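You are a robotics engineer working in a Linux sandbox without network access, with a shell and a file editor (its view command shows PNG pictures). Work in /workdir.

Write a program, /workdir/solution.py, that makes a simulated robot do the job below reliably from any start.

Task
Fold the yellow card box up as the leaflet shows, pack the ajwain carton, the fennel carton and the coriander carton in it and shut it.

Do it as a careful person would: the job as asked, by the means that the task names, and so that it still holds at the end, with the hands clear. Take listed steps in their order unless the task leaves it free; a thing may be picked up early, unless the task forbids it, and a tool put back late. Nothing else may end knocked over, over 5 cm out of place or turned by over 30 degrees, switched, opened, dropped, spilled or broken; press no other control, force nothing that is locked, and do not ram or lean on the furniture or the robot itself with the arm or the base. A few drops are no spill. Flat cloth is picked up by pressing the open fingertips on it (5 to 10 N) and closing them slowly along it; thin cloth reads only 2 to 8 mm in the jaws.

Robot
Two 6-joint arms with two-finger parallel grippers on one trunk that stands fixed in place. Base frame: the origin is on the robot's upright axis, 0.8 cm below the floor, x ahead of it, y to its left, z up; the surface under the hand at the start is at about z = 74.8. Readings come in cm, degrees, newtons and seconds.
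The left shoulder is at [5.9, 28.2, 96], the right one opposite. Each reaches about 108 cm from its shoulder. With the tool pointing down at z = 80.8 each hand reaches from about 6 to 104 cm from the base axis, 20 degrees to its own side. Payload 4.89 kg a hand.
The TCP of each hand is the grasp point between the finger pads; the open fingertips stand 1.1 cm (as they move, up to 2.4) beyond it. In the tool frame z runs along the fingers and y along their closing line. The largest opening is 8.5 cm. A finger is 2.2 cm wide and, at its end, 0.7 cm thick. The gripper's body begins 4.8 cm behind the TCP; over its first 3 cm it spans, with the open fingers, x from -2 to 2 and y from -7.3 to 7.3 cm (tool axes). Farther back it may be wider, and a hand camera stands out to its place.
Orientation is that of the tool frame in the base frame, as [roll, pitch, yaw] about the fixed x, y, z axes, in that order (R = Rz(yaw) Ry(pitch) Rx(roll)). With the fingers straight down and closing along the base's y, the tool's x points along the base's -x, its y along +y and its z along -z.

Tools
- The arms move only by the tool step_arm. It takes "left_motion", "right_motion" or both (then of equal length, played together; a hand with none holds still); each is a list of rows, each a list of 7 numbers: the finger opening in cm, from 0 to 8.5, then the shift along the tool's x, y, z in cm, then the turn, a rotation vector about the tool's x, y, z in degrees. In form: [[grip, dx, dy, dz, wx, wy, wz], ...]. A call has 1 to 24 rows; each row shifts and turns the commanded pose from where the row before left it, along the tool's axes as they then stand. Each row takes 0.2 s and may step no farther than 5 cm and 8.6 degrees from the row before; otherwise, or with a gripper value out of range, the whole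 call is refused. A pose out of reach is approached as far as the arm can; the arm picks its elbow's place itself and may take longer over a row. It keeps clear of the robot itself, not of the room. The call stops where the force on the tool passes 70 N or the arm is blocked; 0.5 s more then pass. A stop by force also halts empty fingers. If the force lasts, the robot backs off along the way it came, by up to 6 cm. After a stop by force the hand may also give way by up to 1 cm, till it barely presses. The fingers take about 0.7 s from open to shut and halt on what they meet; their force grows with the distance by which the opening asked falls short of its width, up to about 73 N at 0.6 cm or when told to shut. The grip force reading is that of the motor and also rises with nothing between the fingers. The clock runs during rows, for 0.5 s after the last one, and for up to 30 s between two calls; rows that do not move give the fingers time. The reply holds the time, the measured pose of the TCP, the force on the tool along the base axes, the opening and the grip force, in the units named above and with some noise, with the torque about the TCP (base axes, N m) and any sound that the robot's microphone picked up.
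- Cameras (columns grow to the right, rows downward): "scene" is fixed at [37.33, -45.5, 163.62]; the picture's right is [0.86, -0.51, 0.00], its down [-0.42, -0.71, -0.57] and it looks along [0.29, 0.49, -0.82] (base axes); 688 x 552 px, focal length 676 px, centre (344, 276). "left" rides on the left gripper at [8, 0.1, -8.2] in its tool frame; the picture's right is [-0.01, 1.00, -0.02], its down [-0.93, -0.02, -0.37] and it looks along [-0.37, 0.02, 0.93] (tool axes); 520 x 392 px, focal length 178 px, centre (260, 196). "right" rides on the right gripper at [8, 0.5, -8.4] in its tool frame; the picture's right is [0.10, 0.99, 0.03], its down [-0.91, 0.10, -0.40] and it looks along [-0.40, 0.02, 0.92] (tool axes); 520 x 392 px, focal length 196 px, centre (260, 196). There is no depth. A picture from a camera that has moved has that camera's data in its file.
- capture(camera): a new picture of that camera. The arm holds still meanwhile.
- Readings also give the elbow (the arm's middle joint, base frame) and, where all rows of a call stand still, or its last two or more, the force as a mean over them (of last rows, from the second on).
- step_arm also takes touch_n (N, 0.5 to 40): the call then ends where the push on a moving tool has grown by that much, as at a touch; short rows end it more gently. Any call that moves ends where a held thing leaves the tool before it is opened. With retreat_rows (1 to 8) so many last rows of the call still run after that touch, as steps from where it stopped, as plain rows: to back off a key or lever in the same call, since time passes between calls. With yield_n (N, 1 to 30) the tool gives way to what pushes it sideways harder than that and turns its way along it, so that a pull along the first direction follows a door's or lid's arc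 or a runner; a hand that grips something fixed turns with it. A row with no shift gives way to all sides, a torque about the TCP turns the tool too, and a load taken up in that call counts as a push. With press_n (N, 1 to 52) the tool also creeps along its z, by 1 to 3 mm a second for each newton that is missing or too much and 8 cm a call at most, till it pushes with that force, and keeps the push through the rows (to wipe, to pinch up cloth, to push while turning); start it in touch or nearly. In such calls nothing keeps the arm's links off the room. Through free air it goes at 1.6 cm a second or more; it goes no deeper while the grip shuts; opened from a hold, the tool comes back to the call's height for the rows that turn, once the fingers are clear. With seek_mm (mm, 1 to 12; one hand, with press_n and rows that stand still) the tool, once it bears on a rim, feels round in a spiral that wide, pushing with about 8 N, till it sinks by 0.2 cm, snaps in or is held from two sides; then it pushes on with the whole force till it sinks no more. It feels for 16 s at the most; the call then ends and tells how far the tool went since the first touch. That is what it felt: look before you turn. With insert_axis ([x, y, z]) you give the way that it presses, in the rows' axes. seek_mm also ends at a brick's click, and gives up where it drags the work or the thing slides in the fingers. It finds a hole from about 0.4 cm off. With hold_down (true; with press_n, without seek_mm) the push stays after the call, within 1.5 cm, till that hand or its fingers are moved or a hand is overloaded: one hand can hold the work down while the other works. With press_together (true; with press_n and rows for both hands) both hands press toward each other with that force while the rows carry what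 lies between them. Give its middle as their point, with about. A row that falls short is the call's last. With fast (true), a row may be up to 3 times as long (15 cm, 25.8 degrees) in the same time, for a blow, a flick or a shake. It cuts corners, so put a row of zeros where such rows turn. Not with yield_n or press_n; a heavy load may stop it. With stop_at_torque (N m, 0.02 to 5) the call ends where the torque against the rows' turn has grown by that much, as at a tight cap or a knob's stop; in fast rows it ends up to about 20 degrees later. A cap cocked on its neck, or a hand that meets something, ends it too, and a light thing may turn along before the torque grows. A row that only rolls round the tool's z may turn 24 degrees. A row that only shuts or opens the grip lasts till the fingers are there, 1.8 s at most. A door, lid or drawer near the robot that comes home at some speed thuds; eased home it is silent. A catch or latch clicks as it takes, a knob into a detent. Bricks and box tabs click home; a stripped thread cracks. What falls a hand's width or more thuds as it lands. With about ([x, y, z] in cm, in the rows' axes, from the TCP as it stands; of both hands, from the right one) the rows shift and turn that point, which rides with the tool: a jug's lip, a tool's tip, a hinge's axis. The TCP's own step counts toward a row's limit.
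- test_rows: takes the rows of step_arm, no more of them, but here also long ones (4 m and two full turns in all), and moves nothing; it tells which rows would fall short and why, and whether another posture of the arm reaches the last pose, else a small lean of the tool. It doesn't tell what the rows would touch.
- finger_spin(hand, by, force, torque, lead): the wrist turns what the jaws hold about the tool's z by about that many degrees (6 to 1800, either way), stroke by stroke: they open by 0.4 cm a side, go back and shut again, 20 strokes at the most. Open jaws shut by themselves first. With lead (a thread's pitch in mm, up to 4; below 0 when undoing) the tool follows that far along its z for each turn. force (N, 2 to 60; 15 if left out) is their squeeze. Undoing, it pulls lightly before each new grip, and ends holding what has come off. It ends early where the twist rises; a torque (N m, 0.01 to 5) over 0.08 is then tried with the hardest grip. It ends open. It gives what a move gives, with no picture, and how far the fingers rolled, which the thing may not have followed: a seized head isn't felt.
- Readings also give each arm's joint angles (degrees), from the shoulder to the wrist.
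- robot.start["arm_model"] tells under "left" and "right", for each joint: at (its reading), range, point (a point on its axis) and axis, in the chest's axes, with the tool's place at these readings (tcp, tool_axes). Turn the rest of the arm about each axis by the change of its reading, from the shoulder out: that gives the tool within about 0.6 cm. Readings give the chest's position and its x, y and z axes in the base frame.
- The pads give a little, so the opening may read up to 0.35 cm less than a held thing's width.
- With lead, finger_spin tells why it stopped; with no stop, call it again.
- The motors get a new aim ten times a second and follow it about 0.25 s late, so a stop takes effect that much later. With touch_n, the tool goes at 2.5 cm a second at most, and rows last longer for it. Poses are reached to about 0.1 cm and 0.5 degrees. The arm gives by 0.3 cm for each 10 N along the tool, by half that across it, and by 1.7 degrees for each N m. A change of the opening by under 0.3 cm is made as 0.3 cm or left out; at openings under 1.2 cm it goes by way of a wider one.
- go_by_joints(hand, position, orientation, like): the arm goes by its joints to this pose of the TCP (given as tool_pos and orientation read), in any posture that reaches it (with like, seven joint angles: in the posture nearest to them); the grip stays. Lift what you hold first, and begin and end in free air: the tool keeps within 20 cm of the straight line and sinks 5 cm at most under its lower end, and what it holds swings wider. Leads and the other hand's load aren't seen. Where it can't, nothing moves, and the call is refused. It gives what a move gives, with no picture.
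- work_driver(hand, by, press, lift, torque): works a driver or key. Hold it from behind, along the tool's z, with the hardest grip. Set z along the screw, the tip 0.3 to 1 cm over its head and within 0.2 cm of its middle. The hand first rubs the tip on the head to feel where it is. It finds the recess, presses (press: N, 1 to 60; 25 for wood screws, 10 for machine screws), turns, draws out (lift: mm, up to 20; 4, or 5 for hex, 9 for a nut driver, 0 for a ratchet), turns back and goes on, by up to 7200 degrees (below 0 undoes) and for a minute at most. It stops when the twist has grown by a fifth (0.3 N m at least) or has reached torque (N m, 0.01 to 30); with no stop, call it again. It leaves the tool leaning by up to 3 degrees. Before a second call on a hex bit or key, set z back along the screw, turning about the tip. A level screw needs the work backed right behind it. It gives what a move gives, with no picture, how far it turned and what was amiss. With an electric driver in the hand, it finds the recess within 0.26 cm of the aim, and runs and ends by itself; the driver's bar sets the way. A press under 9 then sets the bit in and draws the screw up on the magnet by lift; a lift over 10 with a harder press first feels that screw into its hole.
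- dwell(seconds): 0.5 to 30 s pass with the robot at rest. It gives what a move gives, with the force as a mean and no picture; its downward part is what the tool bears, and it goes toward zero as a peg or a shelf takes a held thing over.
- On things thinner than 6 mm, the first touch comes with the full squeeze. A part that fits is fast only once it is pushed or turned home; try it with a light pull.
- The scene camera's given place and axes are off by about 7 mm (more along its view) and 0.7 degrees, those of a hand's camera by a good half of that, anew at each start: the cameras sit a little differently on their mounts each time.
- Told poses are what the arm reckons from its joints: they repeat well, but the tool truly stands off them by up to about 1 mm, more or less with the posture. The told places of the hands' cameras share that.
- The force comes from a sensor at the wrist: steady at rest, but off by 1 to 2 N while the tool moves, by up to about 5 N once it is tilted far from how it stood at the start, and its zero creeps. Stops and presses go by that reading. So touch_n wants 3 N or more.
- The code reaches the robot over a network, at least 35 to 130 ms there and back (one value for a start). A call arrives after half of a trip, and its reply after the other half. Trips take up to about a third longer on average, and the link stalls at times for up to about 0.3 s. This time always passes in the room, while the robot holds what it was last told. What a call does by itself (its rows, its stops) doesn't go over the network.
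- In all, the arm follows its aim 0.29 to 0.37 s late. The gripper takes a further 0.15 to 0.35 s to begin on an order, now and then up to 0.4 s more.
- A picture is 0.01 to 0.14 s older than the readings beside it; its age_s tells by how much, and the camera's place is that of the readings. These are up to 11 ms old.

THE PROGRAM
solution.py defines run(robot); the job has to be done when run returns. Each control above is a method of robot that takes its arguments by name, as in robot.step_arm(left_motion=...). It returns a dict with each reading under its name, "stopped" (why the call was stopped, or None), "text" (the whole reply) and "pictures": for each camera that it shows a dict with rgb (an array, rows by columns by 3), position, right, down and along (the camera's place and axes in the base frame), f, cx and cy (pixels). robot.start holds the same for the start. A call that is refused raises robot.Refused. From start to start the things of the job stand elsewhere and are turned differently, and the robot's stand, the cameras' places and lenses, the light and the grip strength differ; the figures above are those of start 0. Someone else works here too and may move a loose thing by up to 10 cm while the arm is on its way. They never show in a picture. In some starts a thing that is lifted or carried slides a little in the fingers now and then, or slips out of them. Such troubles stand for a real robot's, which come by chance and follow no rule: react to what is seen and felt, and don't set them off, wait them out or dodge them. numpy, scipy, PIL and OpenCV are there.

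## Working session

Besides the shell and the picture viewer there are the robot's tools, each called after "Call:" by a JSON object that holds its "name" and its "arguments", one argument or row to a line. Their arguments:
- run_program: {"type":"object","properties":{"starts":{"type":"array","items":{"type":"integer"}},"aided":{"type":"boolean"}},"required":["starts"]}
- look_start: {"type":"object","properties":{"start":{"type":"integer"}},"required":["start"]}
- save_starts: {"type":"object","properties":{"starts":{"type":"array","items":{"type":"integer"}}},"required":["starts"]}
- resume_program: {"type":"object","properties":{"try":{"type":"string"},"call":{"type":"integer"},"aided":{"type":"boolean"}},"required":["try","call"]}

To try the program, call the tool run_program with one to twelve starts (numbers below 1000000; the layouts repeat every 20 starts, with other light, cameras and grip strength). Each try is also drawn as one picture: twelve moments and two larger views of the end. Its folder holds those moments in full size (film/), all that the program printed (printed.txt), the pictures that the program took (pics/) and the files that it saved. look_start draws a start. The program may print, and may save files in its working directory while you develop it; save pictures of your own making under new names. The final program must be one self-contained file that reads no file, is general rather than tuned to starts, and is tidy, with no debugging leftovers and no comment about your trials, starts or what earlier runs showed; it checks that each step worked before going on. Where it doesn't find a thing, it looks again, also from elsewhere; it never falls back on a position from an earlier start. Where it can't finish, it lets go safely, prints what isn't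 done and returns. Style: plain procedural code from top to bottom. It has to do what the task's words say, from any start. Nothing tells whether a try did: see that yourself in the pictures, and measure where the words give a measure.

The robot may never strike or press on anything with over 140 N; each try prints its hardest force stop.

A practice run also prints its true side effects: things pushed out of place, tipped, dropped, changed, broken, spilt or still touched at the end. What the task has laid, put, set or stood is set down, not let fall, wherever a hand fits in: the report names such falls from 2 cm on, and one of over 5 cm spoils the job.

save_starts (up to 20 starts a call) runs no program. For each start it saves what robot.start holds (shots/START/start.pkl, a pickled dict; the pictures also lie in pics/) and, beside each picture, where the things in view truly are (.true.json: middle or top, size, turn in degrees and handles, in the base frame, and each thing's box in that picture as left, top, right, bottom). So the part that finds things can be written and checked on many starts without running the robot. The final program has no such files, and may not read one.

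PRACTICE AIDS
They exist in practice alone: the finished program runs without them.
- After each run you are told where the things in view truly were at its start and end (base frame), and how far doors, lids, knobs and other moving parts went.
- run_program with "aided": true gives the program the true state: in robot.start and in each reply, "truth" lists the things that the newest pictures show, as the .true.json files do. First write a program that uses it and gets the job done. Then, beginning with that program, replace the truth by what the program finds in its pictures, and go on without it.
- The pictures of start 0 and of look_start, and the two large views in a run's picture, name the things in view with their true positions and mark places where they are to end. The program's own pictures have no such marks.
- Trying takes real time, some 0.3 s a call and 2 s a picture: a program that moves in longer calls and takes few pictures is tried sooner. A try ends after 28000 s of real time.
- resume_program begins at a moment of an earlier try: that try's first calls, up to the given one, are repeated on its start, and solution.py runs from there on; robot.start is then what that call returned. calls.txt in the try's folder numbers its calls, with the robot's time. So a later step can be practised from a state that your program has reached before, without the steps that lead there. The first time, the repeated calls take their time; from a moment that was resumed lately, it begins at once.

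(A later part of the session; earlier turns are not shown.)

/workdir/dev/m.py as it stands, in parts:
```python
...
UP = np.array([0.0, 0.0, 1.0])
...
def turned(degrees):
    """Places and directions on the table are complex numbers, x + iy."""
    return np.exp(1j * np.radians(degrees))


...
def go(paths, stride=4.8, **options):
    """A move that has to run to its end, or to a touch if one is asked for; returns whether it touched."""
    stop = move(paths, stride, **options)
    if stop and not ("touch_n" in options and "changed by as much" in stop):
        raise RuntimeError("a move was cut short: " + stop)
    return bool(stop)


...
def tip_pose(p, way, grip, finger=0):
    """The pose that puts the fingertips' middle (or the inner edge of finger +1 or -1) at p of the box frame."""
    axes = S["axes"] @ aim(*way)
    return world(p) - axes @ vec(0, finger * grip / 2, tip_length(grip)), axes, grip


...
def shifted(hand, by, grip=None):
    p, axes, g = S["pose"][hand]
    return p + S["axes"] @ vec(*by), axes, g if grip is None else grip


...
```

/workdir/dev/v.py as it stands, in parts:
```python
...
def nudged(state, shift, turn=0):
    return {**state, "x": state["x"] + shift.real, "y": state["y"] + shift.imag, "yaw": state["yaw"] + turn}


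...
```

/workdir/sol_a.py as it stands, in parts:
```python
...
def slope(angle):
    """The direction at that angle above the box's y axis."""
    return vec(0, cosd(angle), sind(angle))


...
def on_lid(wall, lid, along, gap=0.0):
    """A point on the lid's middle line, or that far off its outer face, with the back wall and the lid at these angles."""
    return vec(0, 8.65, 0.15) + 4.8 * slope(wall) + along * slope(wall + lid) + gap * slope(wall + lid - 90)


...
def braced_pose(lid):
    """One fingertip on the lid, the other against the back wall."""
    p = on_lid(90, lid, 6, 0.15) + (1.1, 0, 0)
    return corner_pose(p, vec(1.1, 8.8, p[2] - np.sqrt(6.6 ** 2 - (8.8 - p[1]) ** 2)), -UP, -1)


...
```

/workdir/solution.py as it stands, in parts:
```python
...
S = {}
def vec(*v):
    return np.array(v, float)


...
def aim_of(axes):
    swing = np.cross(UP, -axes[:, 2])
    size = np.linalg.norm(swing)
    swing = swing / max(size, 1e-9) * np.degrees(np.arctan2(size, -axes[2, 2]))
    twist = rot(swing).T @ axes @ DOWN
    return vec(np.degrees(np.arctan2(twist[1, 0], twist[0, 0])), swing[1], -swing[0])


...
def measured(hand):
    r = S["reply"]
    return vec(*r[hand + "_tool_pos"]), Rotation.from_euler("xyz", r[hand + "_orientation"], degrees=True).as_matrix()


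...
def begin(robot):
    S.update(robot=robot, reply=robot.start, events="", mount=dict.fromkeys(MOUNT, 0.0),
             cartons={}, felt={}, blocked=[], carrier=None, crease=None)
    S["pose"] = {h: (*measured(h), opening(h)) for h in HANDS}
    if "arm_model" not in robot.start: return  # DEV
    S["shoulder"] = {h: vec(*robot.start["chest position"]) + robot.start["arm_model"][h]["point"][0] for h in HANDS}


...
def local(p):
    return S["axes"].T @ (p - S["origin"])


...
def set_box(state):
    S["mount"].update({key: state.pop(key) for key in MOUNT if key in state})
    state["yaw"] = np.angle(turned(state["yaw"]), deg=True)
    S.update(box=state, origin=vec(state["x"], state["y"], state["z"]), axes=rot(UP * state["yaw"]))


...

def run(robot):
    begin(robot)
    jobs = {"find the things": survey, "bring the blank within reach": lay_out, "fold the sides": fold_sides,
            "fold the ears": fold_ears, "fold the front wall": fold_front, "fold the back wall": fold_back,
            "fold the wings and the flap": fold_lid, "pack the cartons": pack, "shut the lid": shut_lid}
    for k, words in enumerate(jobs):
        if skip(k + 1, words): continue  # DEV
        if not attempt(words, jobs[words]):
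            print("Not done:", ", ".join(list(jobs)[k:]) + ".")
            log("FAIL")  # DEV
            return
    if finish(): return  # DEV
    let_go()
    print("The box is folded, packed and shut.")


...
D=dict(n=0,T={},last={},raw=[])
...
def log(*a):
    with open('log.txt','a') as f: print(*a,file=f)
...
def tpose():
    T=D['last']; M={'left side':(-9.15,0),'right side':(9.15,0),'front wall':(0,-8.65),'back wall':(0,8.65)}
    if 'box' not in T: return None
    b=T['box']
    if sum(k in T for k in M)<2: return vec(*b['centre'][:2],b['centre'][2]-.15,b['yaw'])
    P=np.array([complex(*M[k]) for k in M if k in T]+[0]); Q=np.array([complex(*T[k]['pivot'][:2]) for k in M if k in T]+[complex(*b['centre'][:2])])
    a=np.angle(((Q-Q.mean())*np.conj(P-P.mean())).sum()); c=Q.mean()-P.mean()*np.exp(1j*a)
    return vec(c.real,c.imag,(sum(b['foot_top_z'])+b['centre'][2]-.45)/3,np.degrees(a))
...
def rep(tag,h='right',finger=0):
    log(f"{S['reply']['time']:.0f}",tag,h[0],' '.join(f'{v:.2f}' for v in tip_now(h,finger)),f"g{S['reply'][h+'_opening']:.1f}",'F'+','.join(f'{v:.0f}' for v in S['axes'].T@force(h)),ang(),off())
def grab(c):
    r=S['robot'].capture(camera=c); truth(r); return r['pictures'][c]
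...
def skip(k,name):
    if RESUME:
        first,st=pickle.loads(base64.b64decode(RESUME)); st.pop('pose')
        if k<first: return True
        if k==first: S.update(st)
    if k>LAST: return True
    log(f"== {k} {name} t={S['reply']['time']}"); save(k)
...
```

```bash
cd /workdir; sed -n '/== 1/,/== 3/p' runs/064_start109/log.txt | grep -v TEXT | cut -c1-170; cat dev/v.py
```

```text
== 1 find the things t=0.0
7 look1 box a0.95 at 74.1,10.9,-10 err -0.1 0.1 0.2 0.1
17 look2 ajwain a0.84 at 58.5,-15.3,-169 w4.27 err 0.1 0.1 1 w4.2 tilt0
17 look3 fennel a0.83 at 83.9,-26.9,-15 w4.25 err 0.1 0.0 0 w4.2 tilt0
17 look4 coriander a0.76 at 67.0,-30.5,-118 w4.09 err 0.2 -0.1 1 w4.2 tilt0
19 look5 box a0.95 at 74.2,10.9,-10 err -0.0 0.1 -0.1 0.1
== 2 bring the blank within reach t=19.0
  room -1.1 3.0 (70.5+13j) -10
24 look6 box a0.95 at 74.1,10.9,-10 err -0.1 0.2 -0.1 0.1
27 down 33.1 l 0.04 35.47 0.02 g7.0 F0,-0,1  | 0.1 -0.1 -0.1
28 pushed l 3.56 30.72 -0.02 g7.1 F-1,3,5  | -1.0 -3.8 -6.1
  planned (73.4+7j) -16 3 left
34 look7 box a0.96 at 72.4,7.4,-16 err 0.0 0.1 -0.1 0.1
  room -1.5 3.0 (69.5+11j) -12
38 look8 ajwain a0.94 at 58.4,-15.3,-170 w4.27 err 0.0 0.1 -0 w4.2 tilt0
  near ajwain 0.77
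  grip 4.37 0.1
  grip 4.35 0.1
  grip 4.33 0.3
  grip 4.31 0.0
  grip 4.29 0.0
  grip 4.27 0.0
  grip 4.25 0.0
  grip 4.23 0.1
  grip 4.21 0.2
  grip 4.19 0.1
  grip 4.17 1.3 1.8
  raised 2 20 [np.float64(2.6)]
  carried 1.7
73 look9 ajwain a0.57 at 76.3,-34.6,-177 w4.02 err 0.4 0.3 -2 w4.2 tilt15
76 look10 box a0.95 at 72.4,7.4,-16 err -0.0 0.1 -0.1 0.1
  room -1.5 3.0 (68.5+9j) -12
80 look11 box a0.86 at 72.5,7.4,-16 err 0.1 0.1 -0.1 -0.4
82 down 44.0 l 14.51 21.89 3.02 g7.2 F-2,1,2  | -0.0 -0.1 0.4
85 pushed l 4.39 24.26 1.68 g7.0 F1,-0,0  | -0.0 -0.1 0.3
  planned (69.2+6.8j) -1 1 left
90 look12 box a0.96 at 72.4,7.4,-16 err 0.0 0.1 -0.1 0.1
  room -1.5 3.0 (68.5+9j) -12
95 look13 box a0.96 at 72.4,7.4,-16 err -0.0 0.1 -0.1 -0.1
98 down 34.7 l -0.06 35.44 0.00 g7.0 F-0,-0,1  | 0.1 -0.1 0.1
100 pushed l -6.60 26.28 0.01 g7.1 F1,2,3  | 1.6 -7.6 11.9
  planned (70.9-0.3j) -4 2 left
106 look14 box a0.95 at 71.8,-0.3,-4 err 0.0 0.1 -0.1 0.1
  room -1.9 3.0 (68.5+0j) 4
111 look15 box a0.89 at 71.9,-0.2,-4 err 0.1 0.1 -0.1 -0.1
114 down 38.9 l 14.37 23.06 -0.01 g7.0 F-0,-0,1  | -0.0 -0.1 0.1
116 pushed l 5.46 26.10 -0.01 g7.1 F3,-1,5  | -2.3 -0.2 13.6
  planned (69.6+0.5j) 10 1 left
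121 look16 box a0.96 at 69.5,-0.2,10 err -0.0 0.1 -0.1 0.3
  room 3.4 3.6 (69.5+0j) 10
133 look17 box a0.82 at 69.5,-0.2,9 err -0.0 0.0 -0.1 0.1
133 look18 box a0.90 at 69.5,-0.2,10 err -0.0 0.0 -0.1 0.2
== 3 fold the sides t=132.9

# The blank, lying flat in its own frame: x across, y from the front wall to the lid.
# Each panel has its parent and its outline; the first two corners are the ends of its crease.
CARD = 0.3
PANELS = {
    "base": (None, [(9.15, -8.65), (9.15, 8.65), (-9.15, 8.65), (-9.15, -8.65)]),
    "front wall": ("base", [(9.15, -8.65), (-9.15, -8.65), (-9.15, -13.45), (9.15, -13.45)]),
    "wall top": ("front wall", [(9.15, -13.45), (-9.15, -13.45), (-9.15, -14.15), (9.15, -14.15)]),
    "inner wall": ("wall top", [(8.85, -14.15), (-8.85, -14.15), (-8.62, -18.75), (-6.9, -18.75), (-6.7, -19.05), (-3.5, -19.05),
                                (-3.3, -18.75), (3.3, -18.75), (3.5, -19.05), (6.7, -19.05), (6.9, -18.75), (8.62, -18.75)]),
    "back wall": ("base", [(-9.15, 8.65), (9.15, 8.65), (9.15, 13.45), (-9.15, 13.45)]),
    "lid": ("back wall", [(-8.7, 13.45), (8.7, 13.45), (8.7, 29.78), (-8.7, 29.78)]),
    "flap": ("lid", [(-8.17, 29.78), (8.17, 29.78), (7.03, 33.71), (-7.03, 33.71)]),
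    "far side": ("base", [(9.15, 8.32), (9.15, -8.32), (13.95, -8.32), (13.95, 8.32)]),
    "far front ear": ("far side", [(13.77, -8.32), (9.5, -8.32), (9.5, -14.3), (12.8, -14.3), (13.77, -12.3)]),
    "far back ear": ("far side", [(9.5, 8.32), (13.77, 8.32), (13.77, 11.9), (12.8, 13.87), (9.5, 13.87)]),
    "far wing": ("lid", [(8.7, 29.12), (8.7, 13.89), (9.55, 14.2), (10.2, 14.75), (11.25, 15.92), (12.64, 18.45), (12.64, 27.47)]),
}
for name, (parent, outline) in list(PANELS.items()):
    if name.startswith("far"):
        PANELS[name.replace("far", "near")] = (parent.replace("far", "near"), [(-x, y) for x, y in outline[1::-1] + outline[:1:-1]])
CREASES = list(PANELS)[1:]
# Each thing stands out from the table by one colour channel against another.
CHANNELS = {"box": (1, 2), "ajwain": (2, 1), "fennel": (1, 0), "coriander": (0, 1)}
CARTONS = list(CHANNELS)[1:]
MOUNT = {(hand, k): spread for hand in HANDS for k, spread in enumerate((0.4, 0.4, 0.6, 0.5, 0.5, 0.5))}
CELL = 0.5
GRID = np.stack(np.meshgrid(np.arange(20, 115, CELL), np.arange(-75, 85, CELL), indexing="ij"), -1)


def view(name, picture):
    """A hand camera's picture, made ready for measuring."""
    rgb = cv2.GaussianBlur(np.asarray(picture["rgb"], np.float32), (0, 0), 0.7)
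    return dict(name=name, rgb=rgb, position=vec(*picture["position"]), f=picture["f"], centre=vec(picture["cx"], picture["cy"]),
                axes=np.column_stack([picture["right"], picture["down"], picture["along"]]),
                hands=np.vstack([hand_spheres((*measured(h), opening(h))) for h in HANDS]))


def hidden(shot, points):
    """Which of the points lie behind a hand in the picture."""
    rays, centres = points - shot["position"], shot["hands"][:, :3] - shot["position"]
    far = np.linalg.norm(rays, axis=-1, keepdims=True)
    ahead = rays / far @ centres.T
    tangent = (centres ** 2).sum(1) - shot["hands"][:, 3] ** 2
    return ((tangent > 0) & (ahead > 0) & (ahead < far) & (ahead ** 2 > tangent)).any(-1)


def shade(shot, thing):
    """How much each pixel has the thing's colour; the white print on a carton is filled in."""
    if thing not in shot:
        more, less = (shot["rgb"][..., k] for k in CHANNELS[thing])
        shot[thing] = (more - less) / 100
        if thing != "box":
            size = int(np.clip(2 * shot["f"] / (shot["position"][2] - S["box"]["z"]), 5, 30)) * 2 + 1
            patch = cv2.getStructuringElement(cv2.MORPH_ELLIPSE, (size, size))
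            shot[thing] = cv2.morphologyEx(2 * (more - less) / (more + less + 60), cv2.MORPH_CLOSE, patch)
    return shot[thing]


def camera(shot, state):
    off = vec(*(state.get((shot["name"], k), S["mount"].get((shot["name"], k), 0)) for k in range(6)))
    return shot["position"] + shot["axes"] @ off[:3], shot["axes"] @ rot(off[3:])


def project(shot, points, state={}):
    eye, axes = camera(shot, state)
    p = (points - eye) @ axes
    return shot["centre"] + shot["f"] * p[..., :2] / np.maximum(p[..., 2:], 0.5)


def sample(image, pixels):
    """The picture's values at a table of pixels; NaN outside it."""
    pixels = pixels.astype(np.float32)
    values = cv2.remap(image, pixels[..., 0], pixels[..., 1], cv2.INTER_LINEAR)
    values[((pixels < 1) | (pixels > vec(*image.shape[1::-1]) - 2)).any(-1)] = np.nan
    return values


def panels(state):
    """The middle plane of each panel in the box frame: its corners and the normal of its inner face."""
    placed, out = {None: (np.eye(3), UP * CARD / 2)}, {}
    for name, (parent, outline) in PANELS.items():
        corners = np.c_[outline, np.zeros(len(outline))]
        turn, shift = placed[parent]
        if parent and state[name]:
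            fold = rot(np.sign(corners[1] - corners[0]) * state[name])
            turn, shift = turn @ fold, shift + turn @ (corners[0] - fold @ corners[0])
        placed[name] = turn, shift
        out[name] = corners @ turn.T + shift, turn[:, 2]
    return out


def faces(state, eye):
    """The thing's faces that are turned to the eye, in the base frame."""
    origin, axes = vec(state["x"], state["y"], state["z"]), rot(UP * state["yaw"])
    eye = (eye - origin) @ axes
    if state["thing"] == "box":
        out = [corners + normal * np.sign((eye - corners[0]) @ normal) * CARD / 2 for corners, normal in panels(state).values()]
    else:
        half = vec(state["length"], state["width"], state["height"]) / 2
        square = vec([1, -1, -1], [1, 1, -1], [1, 1, 1], [1, -1, 1])
        out = [np.roll(square, k, 1) * half * np.sign(eye) + UP * half[2] for k in range(3)]
    return [origin + face @ axes.T for face in out]


def face_at(shot, state, outlines, pixels):
    """Which of the faces shows at each pixel; -1 for none."""
    eye, axes = camera(shot, state)
    rays = np.c_[(pixels - shot["centre"]) / shot["f"], np.ones(len(pixels))] @ axes.T
    nearest, depth = np.full(len(pixels), -1), np.full(len(pixels), np.inf)
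    for k, face in enumerate(outlines):
        u = face[1] - face[0]
        normal = np.cross(u, face[2] - face[1])
        plane = np.c_[u, np.cross(normal, u)]
        far = (face[0] - eye) @ normal / (rays @ normal + 1e-12)
        a = (face - eye) @ plane - (rays * far[:, None] @ plane)[:, None]
        b = np.roll(a, 1, 1)
        crossings = ((a[..., 1] > 0) != (b[..., 1] > 0)) & ((a[..., 0] * b[..., 1] > a[..., 1] * b[..., 0]) == (b[..., 1] > a[..., 1]))
        hit = (crossings.sum(1) % 2 == 1) & (far > 0) & (far < depth)
        nearest[hit], depth[hit] = k, far[hit]
    return nearest


def edge_points(shot, state):
    """Points on the edges that should show in a picture, as weights on the faces' corners, with their outward normals there."""
    outlines = faces(state, shot["position"])
    corners = np.vstack(outlines)
    rows, first = [], 0
    for k, face in enumerate(outlines):
        for i, length in enumerate(np.linalg.norm(np.roll(face, -1, 0) - face, axis=1)):
            n = int(length / 0.6)
            rows += [(k, first + i, first + (i + 1) % len(face), k > 0 and i > 0, (t + 0.5) / n) for t in range(n)]
        first += len(face)
    rows = np.array(rows)
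    face, start, end, cut = rows[:, :4].T.astype(int)
    weights = np.eye(first)[start] * (1 - rows[:, 4:]) + np.eye(first)[end] * rows[:, 4:]
    pixels = project(shot, weights @ corners, state)
    along = project(shot, weights @ corners + 0.01 * (corners[end] - corners[start]), state) - pixels
    normals = along[:, ::-1] * (1, -1) / (np.linalg.norm(along, axis=1, keepdims=True) + 1e-9)
    one, other = face_at(shot, state, outlines, np.vstack([pixels - 2.5 * normals, pixels + 2.5 * normals])).reshape(2, -1)
    normals[one != face] *= -1
    beyond = np.where(one == face, other, one)
    shows = beyond < 0
    if state["thing"] == "box":
        parents = np.array([list(PANELS).index(parent or "base") for parent, _ in PANELS.values()])
        raised = (weights @ corners)[:, 2] > state["z"] + 1.5
        shows |= (cut > 0) & raised & (parents[beyond] != face)
    shows &= ~hidden(shot, weights @ corners)
    keep = shows & ((one == face) != (other == face)) & (abs(pixels / shot["centre"] - 1) < 0.97).all(1)
    return weights[keep], pixels[keep], normals[keep], beyond[keep] >= 0


def edge_steps(shot, thing, pixels, normals, within, reach):
    """The fall of the thing's colour across each edge point, at each whole pixel up to reach from it."""
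    line = pixels[:, None] + np.arange(-reach - 1, reach + 2)[:, None] * normals[:, None]
    across = normals[:, None, ::-1] * (1.5, -1.5)
    falls = [sample(shade(shot, thing), line + k * across) for k in (-1, 0, 1)]
    falls = np.nan_to_num([f[:, :-2] - f[:, 2:] for f in falls])
    return np.where(within[:, None], abs(falls.mean(0)), falls.mean(0)) - falls.std(0)


def find_edges(shot, state, reach):
    """For each edge point: its weights, where the picture has it, its normal, how clear it is and how many pixels off."""
    weights, pixels, normals, within = edge_points(shot, state)
    if not len(pixels):
        return weights, pixels, normals, np.zeros(0), np.zeros(0)
    falls = edge_steps(shot, state["thing"], pixels, normals, within, reach + 1)
    offsets = np.arange(-reach, reach + 1)
    best = (falls[:, 1:-1] * (1 - 0.5 * (offsets / reach) ** 2)).argmax(1)
    before, peak, after = (falls[np.arange(len(best)), best + k] for k in range(3))
    off = offsets[best] + np.clip((after - before) / 2 / np.maximum(2 * peak - before - after, 1e-6), -0.5, 0.5)
    trust = np.clip(peak / 0.06 - 0.4, 0, 1) * (peak >= np.maximum(before, after))
    return weights, pixels + off[:, None] * normals, normals, trust, off


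def fit(shots, state, spreads, reaches=(12, 6, 3, 2)):
    """Moves the given values of the state, each within about its spread, till the thing's edges lie on those in the pictures."""
    keys, spread = list(spreads), vec(*spreads.values())
    prior = vec(*(state[k] if k in state else S["mount"][k] for k in keys))
    change = np.zeros(len(keys))

    def changed(by):
        return {**state, **dict(zip(keys, prior + by * spread))}

    def misses(by):
        moved = changed(by)
        return np.concatenate([((project(shot, weights @ np.vstack(faces(moved, shot["position"])), moved) - targets) * normals).sum(1)
                               for shot, (weights, targets, normals, *_) in zip(shots, found)])

    for reach in reaches:
        found = [find_edges(shot, changed(change), reach) for shot in shots]
        trust = np.concatenate([f[3] for f in found])
        miss = misses(change)
        slopes = np.column_stack([(misses(change + 1e-4 * unit) - miss) / 1e-4 for unit in np.eye(len(keys))])
        step = np.zeros(len(keys))
        for scale in np.geomspace(reach / 1.5, 0.25 + reach / 8, 8):
            weighted = slopes.T * trust / (1 + ((miss + slopes @ step) / scale) ** 2) ** 2 / (2 + reach)
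            step = -np.linalg.solve(weighted @ slopes + np.eye(len(keys)), weighted @ miss + change)
        change += step
    return changed(change)


def agreement(shots, state):
    """The share of the thing's edges that the pictures show where the state has them."""
    found = [find_edges(shot, state, 3) for shot in shots]
    hits = np.concatenate([trust * (abs(off) < 1.3) for *_, trust, off in found])
    return hits.sum() / (len(hits) + 3)


def plan_view(shot, image, height):
    """A picture's values as seen from above, on GRID at that height; NaN where it doesn't show them."""
    points = np.dstack([GRID, np.full(GRID.shape[:2], height)])
    return np.where(hidden(shot, points), np.nan, sample(image, project(shot, points)))


def search(shots, state, count=2):
    """The likeliest places and turns of a thing anywhere on the table."""
    box = state["thing"] == "box"
    height = state["z"] + (CARD if box else state["height"])
    plans = np.array([plan_view(shot, shade(shot, state["thing"]), height) for shot in shots])
    plan = np.clip(np.nansum(plans, 0) / np.maximum(np.isfinite(plans).sum(0), 1), 0, None)
    size = 80 if box else 16
    outlines = faces({**state, "x": 0, "y": 0, "yaw": 0}, vec(1, 1, 1000))
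    best = []
    for yaw in range(-180, 180 if box else 0, 6):
        inside = np.zeros((2 * size + 1, 2 * size + 1), np.float32)
        for face in outlines:
            cv2.fillPoly(inside, [np.round((face @ rot(UP * yaw).T)[:, 1::-1] / CELL + size).astype(np.int32)], 1)
        rim = cv2.dilate(inside, cv2.getStructuringElement(cv2.MORPH_ELLIPSE, (11, 11) if box else (7, 7))) - inside
        score = cv2.filter2D(plan, -1, inside / inside.sum() - rim / rim.sum(), borderType=cv2.BORDER_REPLICATE)
        if not box:
            score[on_table(GRID @ (1, 1j)) < 0] = 0
        x, y = GRID.reshape(-1, 2)[score.argmax()]
        best.append((score.max(), {**state, "x": x, "y": y, "yaw": yaw}))
    peaks = [b for k, b in enumerate(best) if b[0] >= max(best[k - 1][0], best[(k + 1) % len(best)][0])]
    return [b[1] for b in sorted(peaks, key=lambda b: -b[0])[:count]]


def find_border(plans, centre, headings, distances, length):
    """The straight piece of line at which the wood's colour ends, as its middle and its outward direction."""
    best = -np.inf, None, None
    for out in turned(headings):
        spots = centre + out * (distances[:, None] + 1j * np.arange(-45, 46))
        cells = (np.dstack([spots.real, spots.imag]) - GRID[0, 0])[..., ::-1] / CELL
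        falls = 0
        for plan in plans:
            warmth = sample(plan, cells)
            fall = np.minimum(warmth[:-6] - warmth[6:], 1.5 * (warmth[2:-4] - warmth[4:-2]))
            falls += np.clip(np.nan_to_num(fall), -0.1, 0.15)
        score = cv2.blur(falls, (length, 1), borderType=cv2.BORDER_CONSTANT)
        if score.max() > best[0]:
            best = score.max(), spots[3:-3].flat[score.argmax()], out
    return best[1:]


def place(state):
    return complex(state["x"], state["y"])


def survey_table(shots):
    """Finds the table's front edge, its right end and the foot of the leaflet."""
    centre, turn = place(S["box"]), turned(S["box"]["yaw"])
    covered = beside_blank((GRID @ (1, 1j) - centre) / turn) < 1
    plans = []
    for shot in shots:
        red, blue = shot["rgb"][..., 0], shot["rgb"][..., 2]
        plans.append(np.where(covered, np.nan, plan_view(shot, (red - blue) / (red + blue + 60), S["box"]["z"])))
    S["front"] = find_border(plans, 60 + 5j, np.arange(155, 206), np.arange(-10, 36, CELL), 81)
    heading = np.angle(-S["front"][1], deg=True)
    S["leaflet"] = find_border(plans, centre + 7j * turn, heading + np.arange(-20, 21), np.arange(8, 55, CELL), 43)
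    S["end"] = find_border(plans, 70, heading + np.arange(-92, -87), np.arange(15, 72, CELL), 51)


def beside_blank(spots):
    """How far spots of the box frame lie outside the flat blank."""
    return np.minimum(np.maximum(abs(spots.real) - 13.95, abs(spots.imag - 7.4) - 21.7),
                      np.maximum(abs(spots.real) - 8.85, abs(spots.imag - 7.3) - 26.4))


def on_table(spots):
    """How far spots lie inside the table's edges."""
    return np.minimum(*(((middle - spots) / out).real for middle, out in (S["front"], S["end"])))


def leaflet_gap(spots, height=0.0):
    """How far points lie from the leaflet, which leans back from its foot."""
    behind = (spots - S["leaflet"][0]) / S["leaflet"][1]
    return np.maximum(height * cosd(54) - behind.real * sind(54), np.maximum(abs(behind.imag) - 21.5, height - 27))


def evidence(shots, state):
    """The edge points that the pictures bear out, less a share of those that they should."""
    found = [find_edges(shot, state, 3) for shot in shots]
    return sum((trust * np.exp(-(off / 2) ** 2) - 0.3).sum() for *_, trust, off in found)


def best_fit(shots, guesses, spreads):
    return max((fit(shots, guess, spreads, (16, 10, 6, 3, 2)) for guess in guesses), key=lambda state: evidence(shots, state))


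def nudged(state, shift, turn=0):
    return {**state, "x": state["x"] + shift.real, "y": state["y"] + shift.imag, "yaw": state["yaw"] + turn}


def pictures(*hands):
    wait(0.5)
    return [view(hand, grab(hand)) for hand in hands]  # DEV
    return [view(hand, S["robot"].capture(camera=hand)["pictures"][hand]) for hand in hands]


def set_box(state):
    S["mount"].update({key: state.pop(key) for key in MOUNT if key in state})
    state["yaw"] = np.angle(turned(state["yaw"]), deg=True)
    S.update(box=state, origin=vec(state["x"], state["y"], state["z"]), axes=rot(UP * state["yaw"]))


def locate_box(shots, loose={}):
    """Brings the box's place, and the values named as loose, up to date; returns whether the pictures show it."""
    spreads = {"x": 2, "y": 2, "yaw": 6, **loose}
    before = S["box"]  # DEV
    box = fit(shots, S["box"], spreads, (10, 6, 3, 2))
    if agreement(shots, box) < 0.45:
        shifts = [0j, *(5 * turned(np.arange(0, 360, 60))), *(9 * turned(np.arange(15, 360, 30)))]
        nearby = [nudged(S["box"], shift, turn) for shift in shifts for turn in (-18, 0, 18)]
        box = best_fit(shots, [box] + search(shots, S["box"]) + nearby * int(S["box"]["near side"] > 10), spreads)
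    note(shots, before, box, loose)  # DEV
    if agreement(shots, box) < 0.3:
        return False
    set_box(box)
    return True


def locate_carton(shots, name):
    """Brings a carton's place and size up to date; returns whether the pictures show it."""
    carton = search(shots, dict(thing=name, z=S["box"]["z"], length=9.6, width=4.0, height=2.2), 1)[0]
    carton["z"] += CARD * (abs(place(carton) - place(S["box"])) < 9)
    guesses = [nudged(carton, along * turned(carton["yaw"])) for along in (-1.6, 0, 1.6)]
    spreads = dict(x=1, y=1, yaw=8, length=0.6, width=0.3, height=0.1)
    carton = best_fit(shots, guesses, spreads)
    if agreement(shots, carton) < 0.6:
        carton = best_fit(shots, [carton] + [{**guess, "width": 2.2, "height": 4.0} for guess in guesses], spreads)
    note(shots, guesses[1], carton, {})  # DEV
    if agreement(shots, carton) < 0.5:
        return False
    S["cartons"][name] = carton
    return True
```

```bash
cd /workdir; sed -n '503,563p' runs/063_start104/calls.txt | tr '\n' ';'; ls runs/063_start104/pics | tail -30; ls runs/063_start104/film
```

```text
503 868.1 s step_arm;504 869.0 s step_arm;505 869.9 s step_arm;506 870.8 s step_arm;507 871.9 s step_arm;508 873.2 s step_arm;509 879.8 s dwell;510 883.5 s step_arm;511 889.1 s dwell;512 892.4 s step_arm;513 893.4 s dwell;514 893.5 s capture;515 893.6 s capture;516 898.4 s step_arm;517 900.1 s step_arm;518 903.2 s step_arm;519 907.0 s step_arm;520 908.1 s dwell;521 908.2 s capture;522 908.2 s capture;523 911.2 s step_arm;524 912.3 s dwell;525 912.4 s capture;526 912.4 s capture;527 918.5 s step_arm;528 921.3 s step_arm;529 923.1 s step_arm;530 925.2 s step_arm;531 928.1 s step_arm;532 930.6 s step_arm;533 933.9 s step_arm;534 937.7 s step_arm;535 938.8 s dwell;536 938.9 s capture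;537 938.9 s capture;538 943.4 s step_arm;539 944.5 s dwell;540 944.5 s capture;541 944.6 s capture;542 950.0 s step_arm;543 952.7 s step_arm;544 954.5 s step_arm;545 956.8 s step_arm;546 959.7 s step_arm;547 962.2 s step_arm;548 965.5 s step_arm;549 968.6 s step_arm;550 969.6 s dwell;551 969.7 s capture;552 969.8 s capture;553 974.2 s step_arm;554 975.3 s dwell;555 975.3 s capture;556 975.4 s capture;557 980.8 s step_arm;558 983.5 s step_arm;559 985.3 s step_arm;560 987.6 s step_arm;561 990.5 s step_arm;562 993.0 s step_arm;563 996.4 s step_arm;549_left.json
549_left.png
568_left.json
568_left.png
569_right.json
569_right.png
575_right.json
575_right.png
576_left.json
576_left.png
580_right.json
580_right.png
581_left.json
581_left.png
591_right.json
591_right.png
592_left.json
592_left.png
595_right.json
595_right.png
596_left.json
596_left.png
607_right.json
607_right.png
608_left.json
608_left.png
611_right.json
611_right.png
612_left.json
612_left.png
00_0s.png
01_37s.png
02_80s.png
03_113s.png
04_162s.png
05_229s.png
06_320s.png
07_449s.png
08_632s.png
09_739s.png
10_866s.png
11_996s.png
```

```bash
cd /workdir; grep -B4 -A2 "^82 down" runs/064_start109/log.txt | cut -c1-250
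cat > probe.py <<'EOF'
import sys,base64,pickle
exec(open('/workdir/mk').read().split("s+=f\"LAST")[0].replace('a=sys.argv[1:];','').replace('\n s=','\ns='))
st=base64.b64encode(open('/workdir/runs/064_start104/state9.pkl','rb').read())
s+=f"LAST=99\nRESUME={st!r}\n"
s+='''
def run(robot):
    begin(robot); skip(9,'probe')
    for c in ('left','right','scene'): grab(c)
    p=tpose(); set_box({**S['box'],'x':p[0],'y':p[1],'yaw':p[3]}); log(p,S['box']['z'])
    rep('L','left',-1); rep('L','left',1); rep('R')
    log({k:(v.get('now'),np.round(local(vec(*v['centre'])),1)) for k,v in D['T'].items()})
    log(aim_of(S['axes'].T@measured('left')[1]),aim_of(S['axes'].T@measured('right')[1]))
'''+(open(sys.argv[1]).read() if len(sys.argv)>1 else '')
open('/workdir/solution.py','w').write(s); compile(s,'s','exec')
EOF
python3 probe.py && tail -12 solution.py | cut -c1-150
```

```text
73 look9 ajwain a0.57 at 76.3,-34.6,-177 w4.02 err 0.4 0.3 -2 w4.2 tilt15
76 look10 box a0.95 at 72.4,7.4,-16 err -0.0 0.1 -0.1 0.1
  room -1.5 3.0 (68.5+9j) -12
80 look11 box a0.86 at 72.5,7.4,-16 err 0.1 0.1 -0.1 -0.4
82 down 44.0 l 14.51 21.89 3.02 g7.2 F-2,1,2  | -0.0 -0.1 0.4
85 pushed l 4.39 24.26 1.68 g7.0 F1,-0,0  | -0.0 -0.1 0.3
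  planned (69.2+6.8j) -1 1 left
def finish():
    log(f"== done t={S['reply']['time']}"); save(LAST+1); grab('scene'); log(*[(k[:3],np.round(local(vec(*u['centre'])),1),u['tilt']) for k,u in D['T'
LAST=99
RESUME=b'gASVwwkAAAAAAABLCX2UKIwFbW91bnSUfZQojARsZWZ0lEsAhpSMFm51bXB5Ll9jb3JlLm11bHRpYXJyYXmUjAZzY2FsYXKUk5SMBW51bXB5lIwFZHR5cGWUk5SMAmY4lImIh5RSlChLA

def run(robot):
    begin(robot); skip(9,'probe')
    for c in ('left','right','scene'): grab(c)
    p=tpose(); set_box({**S['box'],'x':p[0],'y':p[1],'yaw':p[3]}); log(p,S['box']['z'])
    rep('L','left',-1); rep('L','left',1); rep('R')
    log({k:(v.get('now'),np.round(local(vec(*v['centre'])),1)) for k,v in D['T'].items()})
    log(aim_of(S['axes'].T@measured('left')[1]),aim_of(S['axes'].T@measured('right')[1]))
```

Call:
{"name": "resume_program", "arguments": {
  "try": "063_start104",
  "call": 503,
  "aided": true
}}

```text
start 104: the program crashed; ended at 868 s after 3 calls; force stops 0; side effects: seed box lid is still touched; picture: runs/065_start104/film.png
truly, at the start (base frame, cm): yellow card box middle [65.1, 18.0, 74.5], turned 57.0 degrees; ajwain carton middle [53.3, -6.6, 75.6], turned 34.0 degrees; yellow card box inside top [65.0, 18.1, 74.7], turned 57.0 degrees; fennel carton middle [70.8, -9.4, 75.6], turned 157.0 degrees; coriander carton middle [53.0, -27.6, 75.6], turned 162.0 degrees; yellow card box right back ear middle [62.2, 33.7, 74.5], turned to 0.0 degrees (shut 90.0, open 0.0); yellow card box right side middle [71.4, 27.7, 74.5], turned to -0.0 degrees (shut 90.0, open 0.0); yellow card box back wall middle [55.8, 24.1, 74.5], turned to -0.0 degrees (shut 90.0, open 0.0); yellow card box right lid wing middle [52.5, 38.8, 74.5], turned to 0.0 degrees (shut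 90.0, open 0.0); yellow card box lid middle [47.0, 29.8, 74.5], turned to -0.0 degrees (shut 90.0, open 0.0); yellow card box right front ear middle [80.8, 21.6, 74.5], turned to -0.0 degrees (shut 90.0, open 0.0); yellow card box front wall middle [74.4, 12.0, 74.5], turned to -0.0 degrees (shut 90.0, open 0.0); yellow card box left back ear middle [49.6, 14.3, 74.5], turned to 0.0 degrees (shut 90.0, open 0.0); yellow card box left side middle [58.8, 8.3, 74.5], turned to 0.0 degrees (shut 90.0, open 0.0); yellow card box wall top middle [76.7, 10.5, 74.5], turned to -0.0 degrees (shut 90.0, open 0.0); yellow card box left lid wing middle [41.0, 21.1, 74.5], turned to 0.0 degrees (shut 90.0, open 0.0)
truly, at the end (base frame, cm): yellow card box middle [61.1, 20.7, 74.5], turned 4.0 degrees; yellow card box lid flap middle [61.7, 12.1, 80.5], turned to 58.8 degrees (shut 90.0, open 0.0); yellow card box back wall middle [60.5, 29.4, 77.0], turned to 89.4 degrees (shut 90.0, open 0.0); yellow card box wall top middle [61.7, 12.4, 79.4], turned to 88.5 degrees (shut 90.0, open 0.0); yellow card box lid middle [61.1, 21.4, 80.7], turned to 81.2 degrees (shut 90.0, open 0.0); yellow card box front wall middle [61.7, 12.0, 77.0], turned to 89.4 degrees (shut 90.0, open 0.0); yellow card box left back ear middle [54.1, 28.6, 76.9], turned to 89.5 degrees (shut 90.0, open 0.0); yellow card box left lid wing middle [52.4, 20.1, 78.9], turned to 89.4 degrees (shut 90.0, open 0.0); yellow card box left side middle [52.0, 20.0, 77.0], turned to 89.8 degrees (shut 90.0, open 0.0); leaflet middle [97.9, 18.7, 87.7], turned -81.0 degrees
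truly, parts that move: yellow card box right back ear turns from 90 (shut) to 0 (open) degrees: 0 at the start, -1.9 to 135.8 on the way, 89.5 at the end; yellow card box right side turns from 90 (shut) to 0 (open) degrees: -0 at the start, -0 to 135.3 on the way, 89.8 at the end; yellow card box back wall turns from 90 (shut) to 0 (open) degrees: -0 at the start, -0.3 to 90.5 on the way, 89.4 at the end; yellow card box right lid wing turns from 90 (shut) to 0 (open) degrees: 0 at the start, -0.4 to 151.7 on the way, 89.6 at the end; yellow card box lid turns from 90 (shut) to 0 (open) degrees: -0 at the start, -1.3 to 81.2 on the way, 81.2 at the end; yellow card box right front ear turns from 90 (shut) to 0 (open) degrees: -0 at the start, -1.9 to 136.3 on the way, 89.6 at the end; yellow card box front wall turns from 90 (shut) to 0 (open) degrees: -0 at the start, -0 to 96.7 on the way, 89.4 at the end; yellow card box left back ear turns from 90 (shut) to 0 (open) degrees: 0 at the start, -4.3 to 137.1 on the way, 89.5 at the end
Traceback (most recent call last):
  File "solution.py", line 1573, in run
    log({k:(v.get('now'),np.round(local(vec(*v['centre'])),1)) for k,v in D['T'].items()})
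                                             ~^^^^^^^^^^
KeyError: 'centre'
```

```bash
cd /workdir; d=$(ls -d runs/* | tail -1); cat $d/log.txt; ls $d/pics | tail -8
```

```text
== 9 probe t=868.1
[61.11 20.69 74.38  4.11] 74.35800336906782
868 L l -0.10 3.18 6.68 g6.6 F1,1,0 fw=89 wt=88 bw=89 l=81 f=59 ns=90 nbe=90 nW=89 | 0.0 0.0 0.0
868 L l -0.12 8.81 3.29 g6.6 F1,1,0  | 0.0 0.0 0.0
868 R r -0.00 -6.46 8.08 g0.0 F5,4,-0  | 0.0 0.0 0.0
559_left.json
559_left.png
560_right.json
560_right.png
561_scene.json
561_scene.png
```

```bash
cd /workdir; sed -i "s/for k,v in D\['T'\].items()})/for k,v in D['T'].items() if 'centre' in v and ('lid' in k or 'carton' in k)})/" probe.py; python3 probe.py
```

```text
(no output)
```

Call:
{"name": "resume_program", "arguments": {
  "try": "063_start104",
  "call": 502,
  "aided": true
}}

```text
start 104: the program ran to its end; ended at 866 s after 3 calls; force stops 0; side effects: seed box lid is still touched; picture: runs/066_start104/film.png
truly, at the start (base frame, cm): yellow card box middle [65.1, 18.0, 74.5], turned 57.0 degrees; ajwain carton middle [53.3, -6.6, 75.6], turned 34.0 degrees; yellow card box inside top [65.0, 18.1, 74.7], turned 57.0 degrees; fennel carton middle [70.8, -9.4, 75.6], turned 157.0 degrees; coriander carton middle [53.0, -27.6, 75.6], turned 162.0 degrees; yellow card box right back ear middle [62.2, 33.7, 74.5], turned to 0.0 degrees (shut 90.0, open 0.0); yellow card box right side middle [71.4, 27.7, 74.5], turned to -0.0 degrees (shut 90.0, open 0.0); yellow card box back wall middle [55.8, 24.1, 74.5], turned to -0.0 degrees (shut 90.0, open 0.0); yellow card box right lid wing middle [52.5, 38.8, 74.5], turned to 0.0 degrees (shut 90.0, open 0.0); yellow card box lid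 middle [47.0, 29.8, 74.5], turned to -0.0 degrees (shut 90.0, open 0.0); yellow card box right front ear middle [80.8, 21.6, 74.5], turned to -0.0 degrees (shut 90.0, open 0.0); yellow card box front wall middle [74.4, 12.0, 74.5], turned to -0.0 degrees (shut 90.0, open 0.0); yellow card box left back ear middle [49.6, 14.3, 74.5], turned to 0.0 degrees (shut 90.0, open 0.0); yellow card box left side middle [58.8, 8.3, 74.5], turned to 0.0 degrees (shut 90.0, open 0.0); yellow card box wall top middle [76.7, 10.5, 74.5], turned to -0.0 degrees (shut 90.0, open 0.0); yellow card box left lid wing middle [41.0, 21.1, 74.5], turned to 0.0 degrees (shut 90.0, open 0.0)
truly, at the end (base frame, cm): yellow card box middle [61.1, 20.4, 74.5], turned 4.0 degrees; fennel carton middle [55.6, 21.0, 75.9], turned -84.0 degrees; yellow card box back wall middle [60.5, 29.0, 77.0], turned to 90.5 degrees (shut 90.0, open 0.0); yellow card box lid flap middle [61.8, 12.0, 83.2], turned to 54.4 degrees (shut 90.0, open 0.0); yellow card box lid middle [61.1, 21.2, 81.9], turned to 71.4 degrees (shut 90.0, open 0.0); yellow card box left back ear middle [54.1, 28.2, 76.9], turned to 90.0 degrees (shut 90.0, open 0.0); yellow card box wall top middle [61.8, 12.1, 79.4], turned to 88.5 degrees (shut 90.0, open 0.0); yellow card box front wall middle [61.8, 11.7, 77.0], turned to 89.4 degrees (shut 90.0, open 0.0); yellow card box inner wall middle [61.7, 12.4, 77.0], turned to 90.6 degrees (shut 90.0, open 0.0); yellow card box left lid wing middle [52.5, 19.7, 80.2], turned to 89.4 degrees (shut 90.0, open 0.0); yellow card box left side middle [52.0, 19.7, 77.0], turned to 89.8 degrees (shut 90.0, open 0.0); leaflet middle [97.9, 18.7, 87.7], turned -81.0 degrees
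truly, parts that move: yellow card box right back ear turns from 90 (shut) to 0 (open) degrees: 0 at the start, -1.9 to 135.8 on the way, 90 at the end; yellow card box right side turns from 90 (shut) to 0 (open) degrees: -0 at the start, -0 to 135.3 on the way, 89.8 at the end; yellow card box back wall turns from 90 (shut) to 0 (open) degrees: -0 at the start, -0.3 to 90.5 on the way, 90.5 at the end; yellow card box right lid wing turns from 90 (shut) to 0 (open) degrees: 0 at the start, -0.4 to 151.7 on the way, 89.6 at the end; yellow card box lid turns from 90 (shut) to 0 (open) degrees: -0 at the start, -1.3 to 71.4 on the way, 71.4 at the end; yellow card box right front ear turns from 90 (shut) to 0 (open) degrees: -0 at the start, -1.9 to 136.3 on the way, 89.6 at the end; yellow card box front wall turns from 90 (shut) to 0 (open) degrees: -0 at the start, -0 to 96.7 on the way, 89.4 at the end; yellow card box left back ear turns from 90 (shut) to 0 (open) degrees: 0 at the start, -4.3 to 137.1 on the way, 90 at the end
```

```bash
cd /workdir; d=$(ls -d runs/* | tail -1); cat $d/log.txt; python3 - <<EOF
import cv2,glob,numpy as np
ims=[cv2.resize(cv2.imread(f),(640,482)) for f in sorted(glob.glob('$d/pics/*.png'))[-3:]]
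cv2.imwrite('v/a.png',np.hstack(ims))
EOF
```

```text
== 9 probe t=865.6
[61.13 20.4  74.38  4.34] 74.35800336906782
866 L l -0.08 3.45 6.74 g6.6 F1,1,2 fw=89 wt=88 iw=91 bw=90 l=71 f=54 ns=90 nbe=90 nW=89 | 0.0 0.0 0.0
866 L l -0.08 9.10 3.32 g6.6 F1,1,2  | 0.0 0.0 0.0
866 R r -0.05 -10.88 10.99 g0.0 F4,4,-1  | 0.0 0.0 0.0
{'ajwain carton': (None, array([5.5, 0.8, 1.5])), 'fennel carton': (None, array([-5.5,  1. ,  1.5])), 'coriander carton': (None, array([-0.1,  0.9,  1.5])), 'lid flap': (54.4, array([ 0. , -8.4,  8.8])), 'lid': (71.4, array([0. , 0.8, 7.5])), 'left lid wing': (89.4, array([-8.7, -0. ,  5.8])), 'right lid wing': (89.6, array([ 8.7, -0.1,  5.8]))}
[-0.04  0.02 31.2 ] [ -0.04  -0.03 -49.4 ]
```

View /workdir/v/a.png

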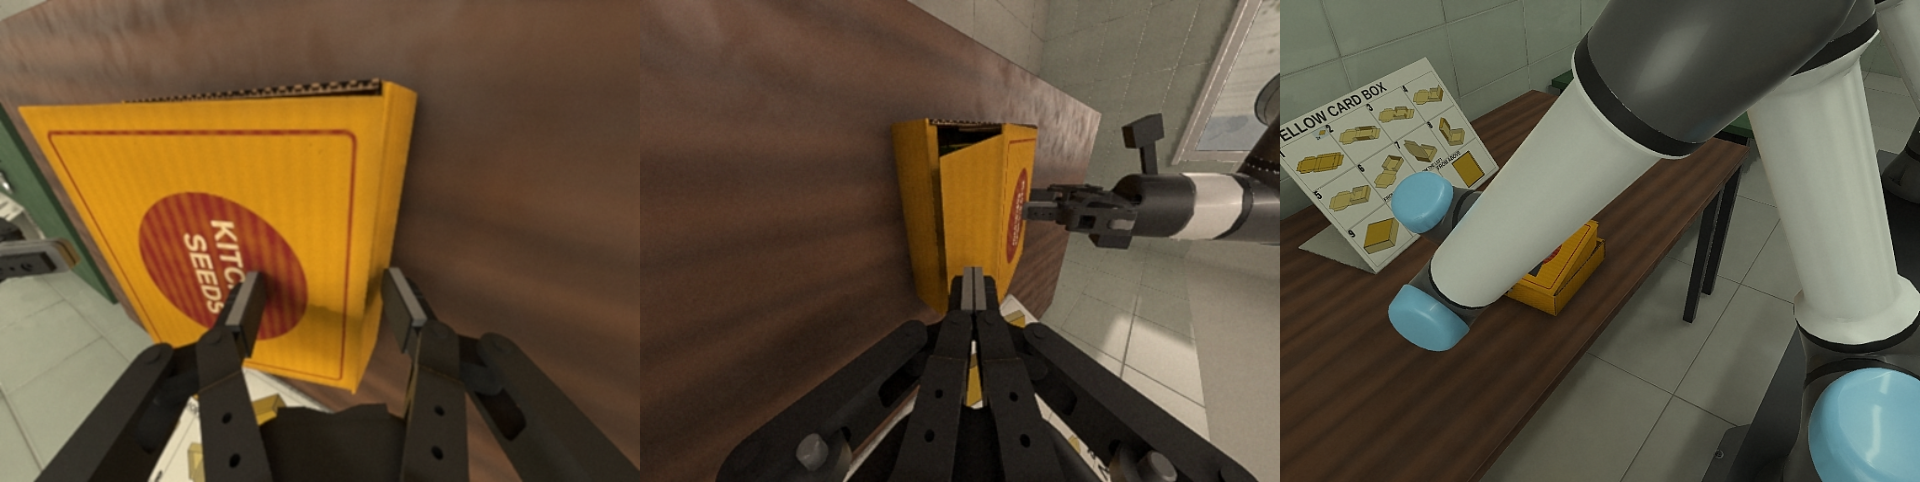

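```bash
cd /workdir
cat > x1.py <<'EOF'
    set_box(nudged(S['box'],0.5j*turned(S['box']['yaw'])))
    S['pose']['left']=(S['pose']['left'][0]+UP*0.7,*S['pose']['left'][1:])
    def on_flap(lid, flap, down=2.6):
        return tip_pose(on_lid(90, lid, 16.33) + down * slope(90 + lid + flap) - (0, 0.05, 0.54), (0, 0, -50), 0)
    def on_edge(flap, off=0):
        return tip_pose(on_lid(90, 67, 16.33) + 3.9 * slope(157 + flap) - (0, 0.9 + off, 1.8), (0, 0, 0), 0)
    go({'right':[tip_pose((0,-14,11),(0,0,-20),0),on_edge(54,2)]}); rep('pre'); rep('L','left',-1)
    for f in (54,64,74,84,94):
        go({'right':[on_edge(f)]}); rep(f); rep('L','left',-1)
    go({'right':[on_flap(67,106)]}); rep('B'); rep('L','left',-1); grab('right')
    for lid, down in ((72, 2.6), (76, 2.2), (80, 1.5)):
        go({"right": [on_flap(lid, 106, down)], "left": [braced_pose(lid)]})
        rep(lid); rep(lid, "left", -1)
    go({"right": [shifted("right", (0, -7, 4))]}); rep('off'); grab('right')
    go({"left": [braced_pose(lid) for lid in (83, 86, 88)]}, touch_n=20); rep('90','left',-1)
EOF
python3 probe.py x1.py
```

```text
(no output)
```

Call:
{"name": "resume_program", "arguments": {
  "try": "063_start104",
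  "call": 502,
  "aided": true
}}

```text
start 104: the program ran to its end; ended at 880 s after 17 calls; force stops 0; side effects: seed box lid is still touched; picture: runs/067_start104/film.png
truly, at the start (base frame, cm): yellow card box middle [65.1, 18.0, 74.5], turned 57.0 degrees; ajwain carton middle [53.3, -6.6, 75.6], turned 34.0 degrees; yellow card box inside top [65.0, 18.1, 74.7], turned 57.0 degrees; fennel carton middle [70.8, -9.4, 75.6], turned 157.0 degrees; coriander carton middle [53.0, -27.6, 75.6], turned 162.0 degrees; yellow card box right back ear middle [62.2, 33.7, 74.5], turned to 0.0 degrees (shut 90.0, open 0.0); yellow card box right side middle [71.4, 27.7, 74.5], turned to -0.0 degrees (shut 90.0, open 0.0); yellow card box back wall middle [55.8, 24.1, 74.5], turned to -0.0 degrees (shut 90.0, open 0.0); yellow card box right lid wing middle [52.5, 38.8, 74.5], turned to 0.0 degrees (shut 90.0, open 0.0); yellow card box lid middle [47.0, 29.8, 74.5], turned to -0.0 degrees (shut 90.0, open 0.0); yellow card box right front ear middle [80.8, 21.6, 74.5], turned to -0.0 degrees (shut 90.0, open 0.0); yellow card box front wall middle [74.4, 12.0, 74.5], turned to -0.0 degrees (shut 90.0, open 0.0); yellow card box left back ear middle [49.6, 14.3, 74.5], turned to 0.0 degrees (shut 90.0, open 0.0); yellow card box left side middle [58.8, 8.3, 74.5], turned to 0.0 degrees (shut 90.0, open 0.0); yellow card box wall top middle [76.7, 10.5, 74.5], turned to -0.0 degrees (shut 90.0, open 0.0); yellow card box left lid wing middle [41.0, 21.1, 74.5], turned to 0.0 degrees (shut 90.0, open 0.0)
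truly, at the end (base frame, cm): yellow card box back wall middle [60.6, 29.6, 77.0], turned to 87.5 degrees (shut 90.0, open 0.0); yellow card box lid middle [61.2, 21.5, 79.0], turned to 94.8 degrees (shut 90.0, open 0.0); yellow card box left back ear middle [54.2, 28.7, 76.9], turned to 89.4 degrees (shut 90.0, open 0.0); yellow card box wall top middle [61.8, 12.5, 79.4], turned to 88.6 degrees (shut 90.0, open 0.0); yellow card box left lid wing middle [52.5, 20.7, 77.1], turned to 88.6 degrees (shut 90.0, open 0.0); yellow card box front wall middle [61.9, 12.2, 77.0], turned to 89.4 degrees (shut 90.0, open 0.0); yellow card box left side middle [52.1, 20.2, 77.0], turned to 89.8 degrees (shut 90.0, open 0.0); yellow card box right side middle [70.4, 21.5, 77.0], turned to 89.8 degrees (shut 90.0, open 0.0); yellow card box inner wall middle [61.8, 12.9, 77.0], turned to 90.6 degrees (shut 90.0, open 0.0); leaflet middle [97.9, 18.7, 87.7], turned -81.0 degrees
truly, parts that move: yellow card box right back ear turns from 90 (shut) to 0 (open) degrees: 0 at the start, 0 to 90 on the way, 90 at the end; yellow card box right side turns from 90 (shut) to 0 (open) degrees: -0 at the start, -0 to 89.8 on the way, 89.8 at the end; yellow card box back wall turns from 90 (shut) to 0 (open) degrees: -0 at the start, -0 to 90.5 on the way, 87.5 at the end; yellow card box right lid wing turns from 90 (shut) to 0 (open) degrees: 0 at the start, 0 to 89.6 on the way, 89.6 at the end; yellow card box lid turns from 90 (shut) to 0 (open) degrees: -0 at the start, -0 to 94.8 on the way, 94.8 at the end; yellow card box right front ear turns from 90 (shut) to 0 (open) degrees: -0 at the start, -0 to -0 on the way, -0 at the end; yellow card box front wall turns from 90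 (shut) to 0 (open) degrees: -0 at the start, -0 to 89.4 on the way, 89.4 at the end; yellow card box left back ear turns from 90 (shut) to 0 (open) degrees: 0 at the start, 0 to 90 on the way, 89.4 at the end
```

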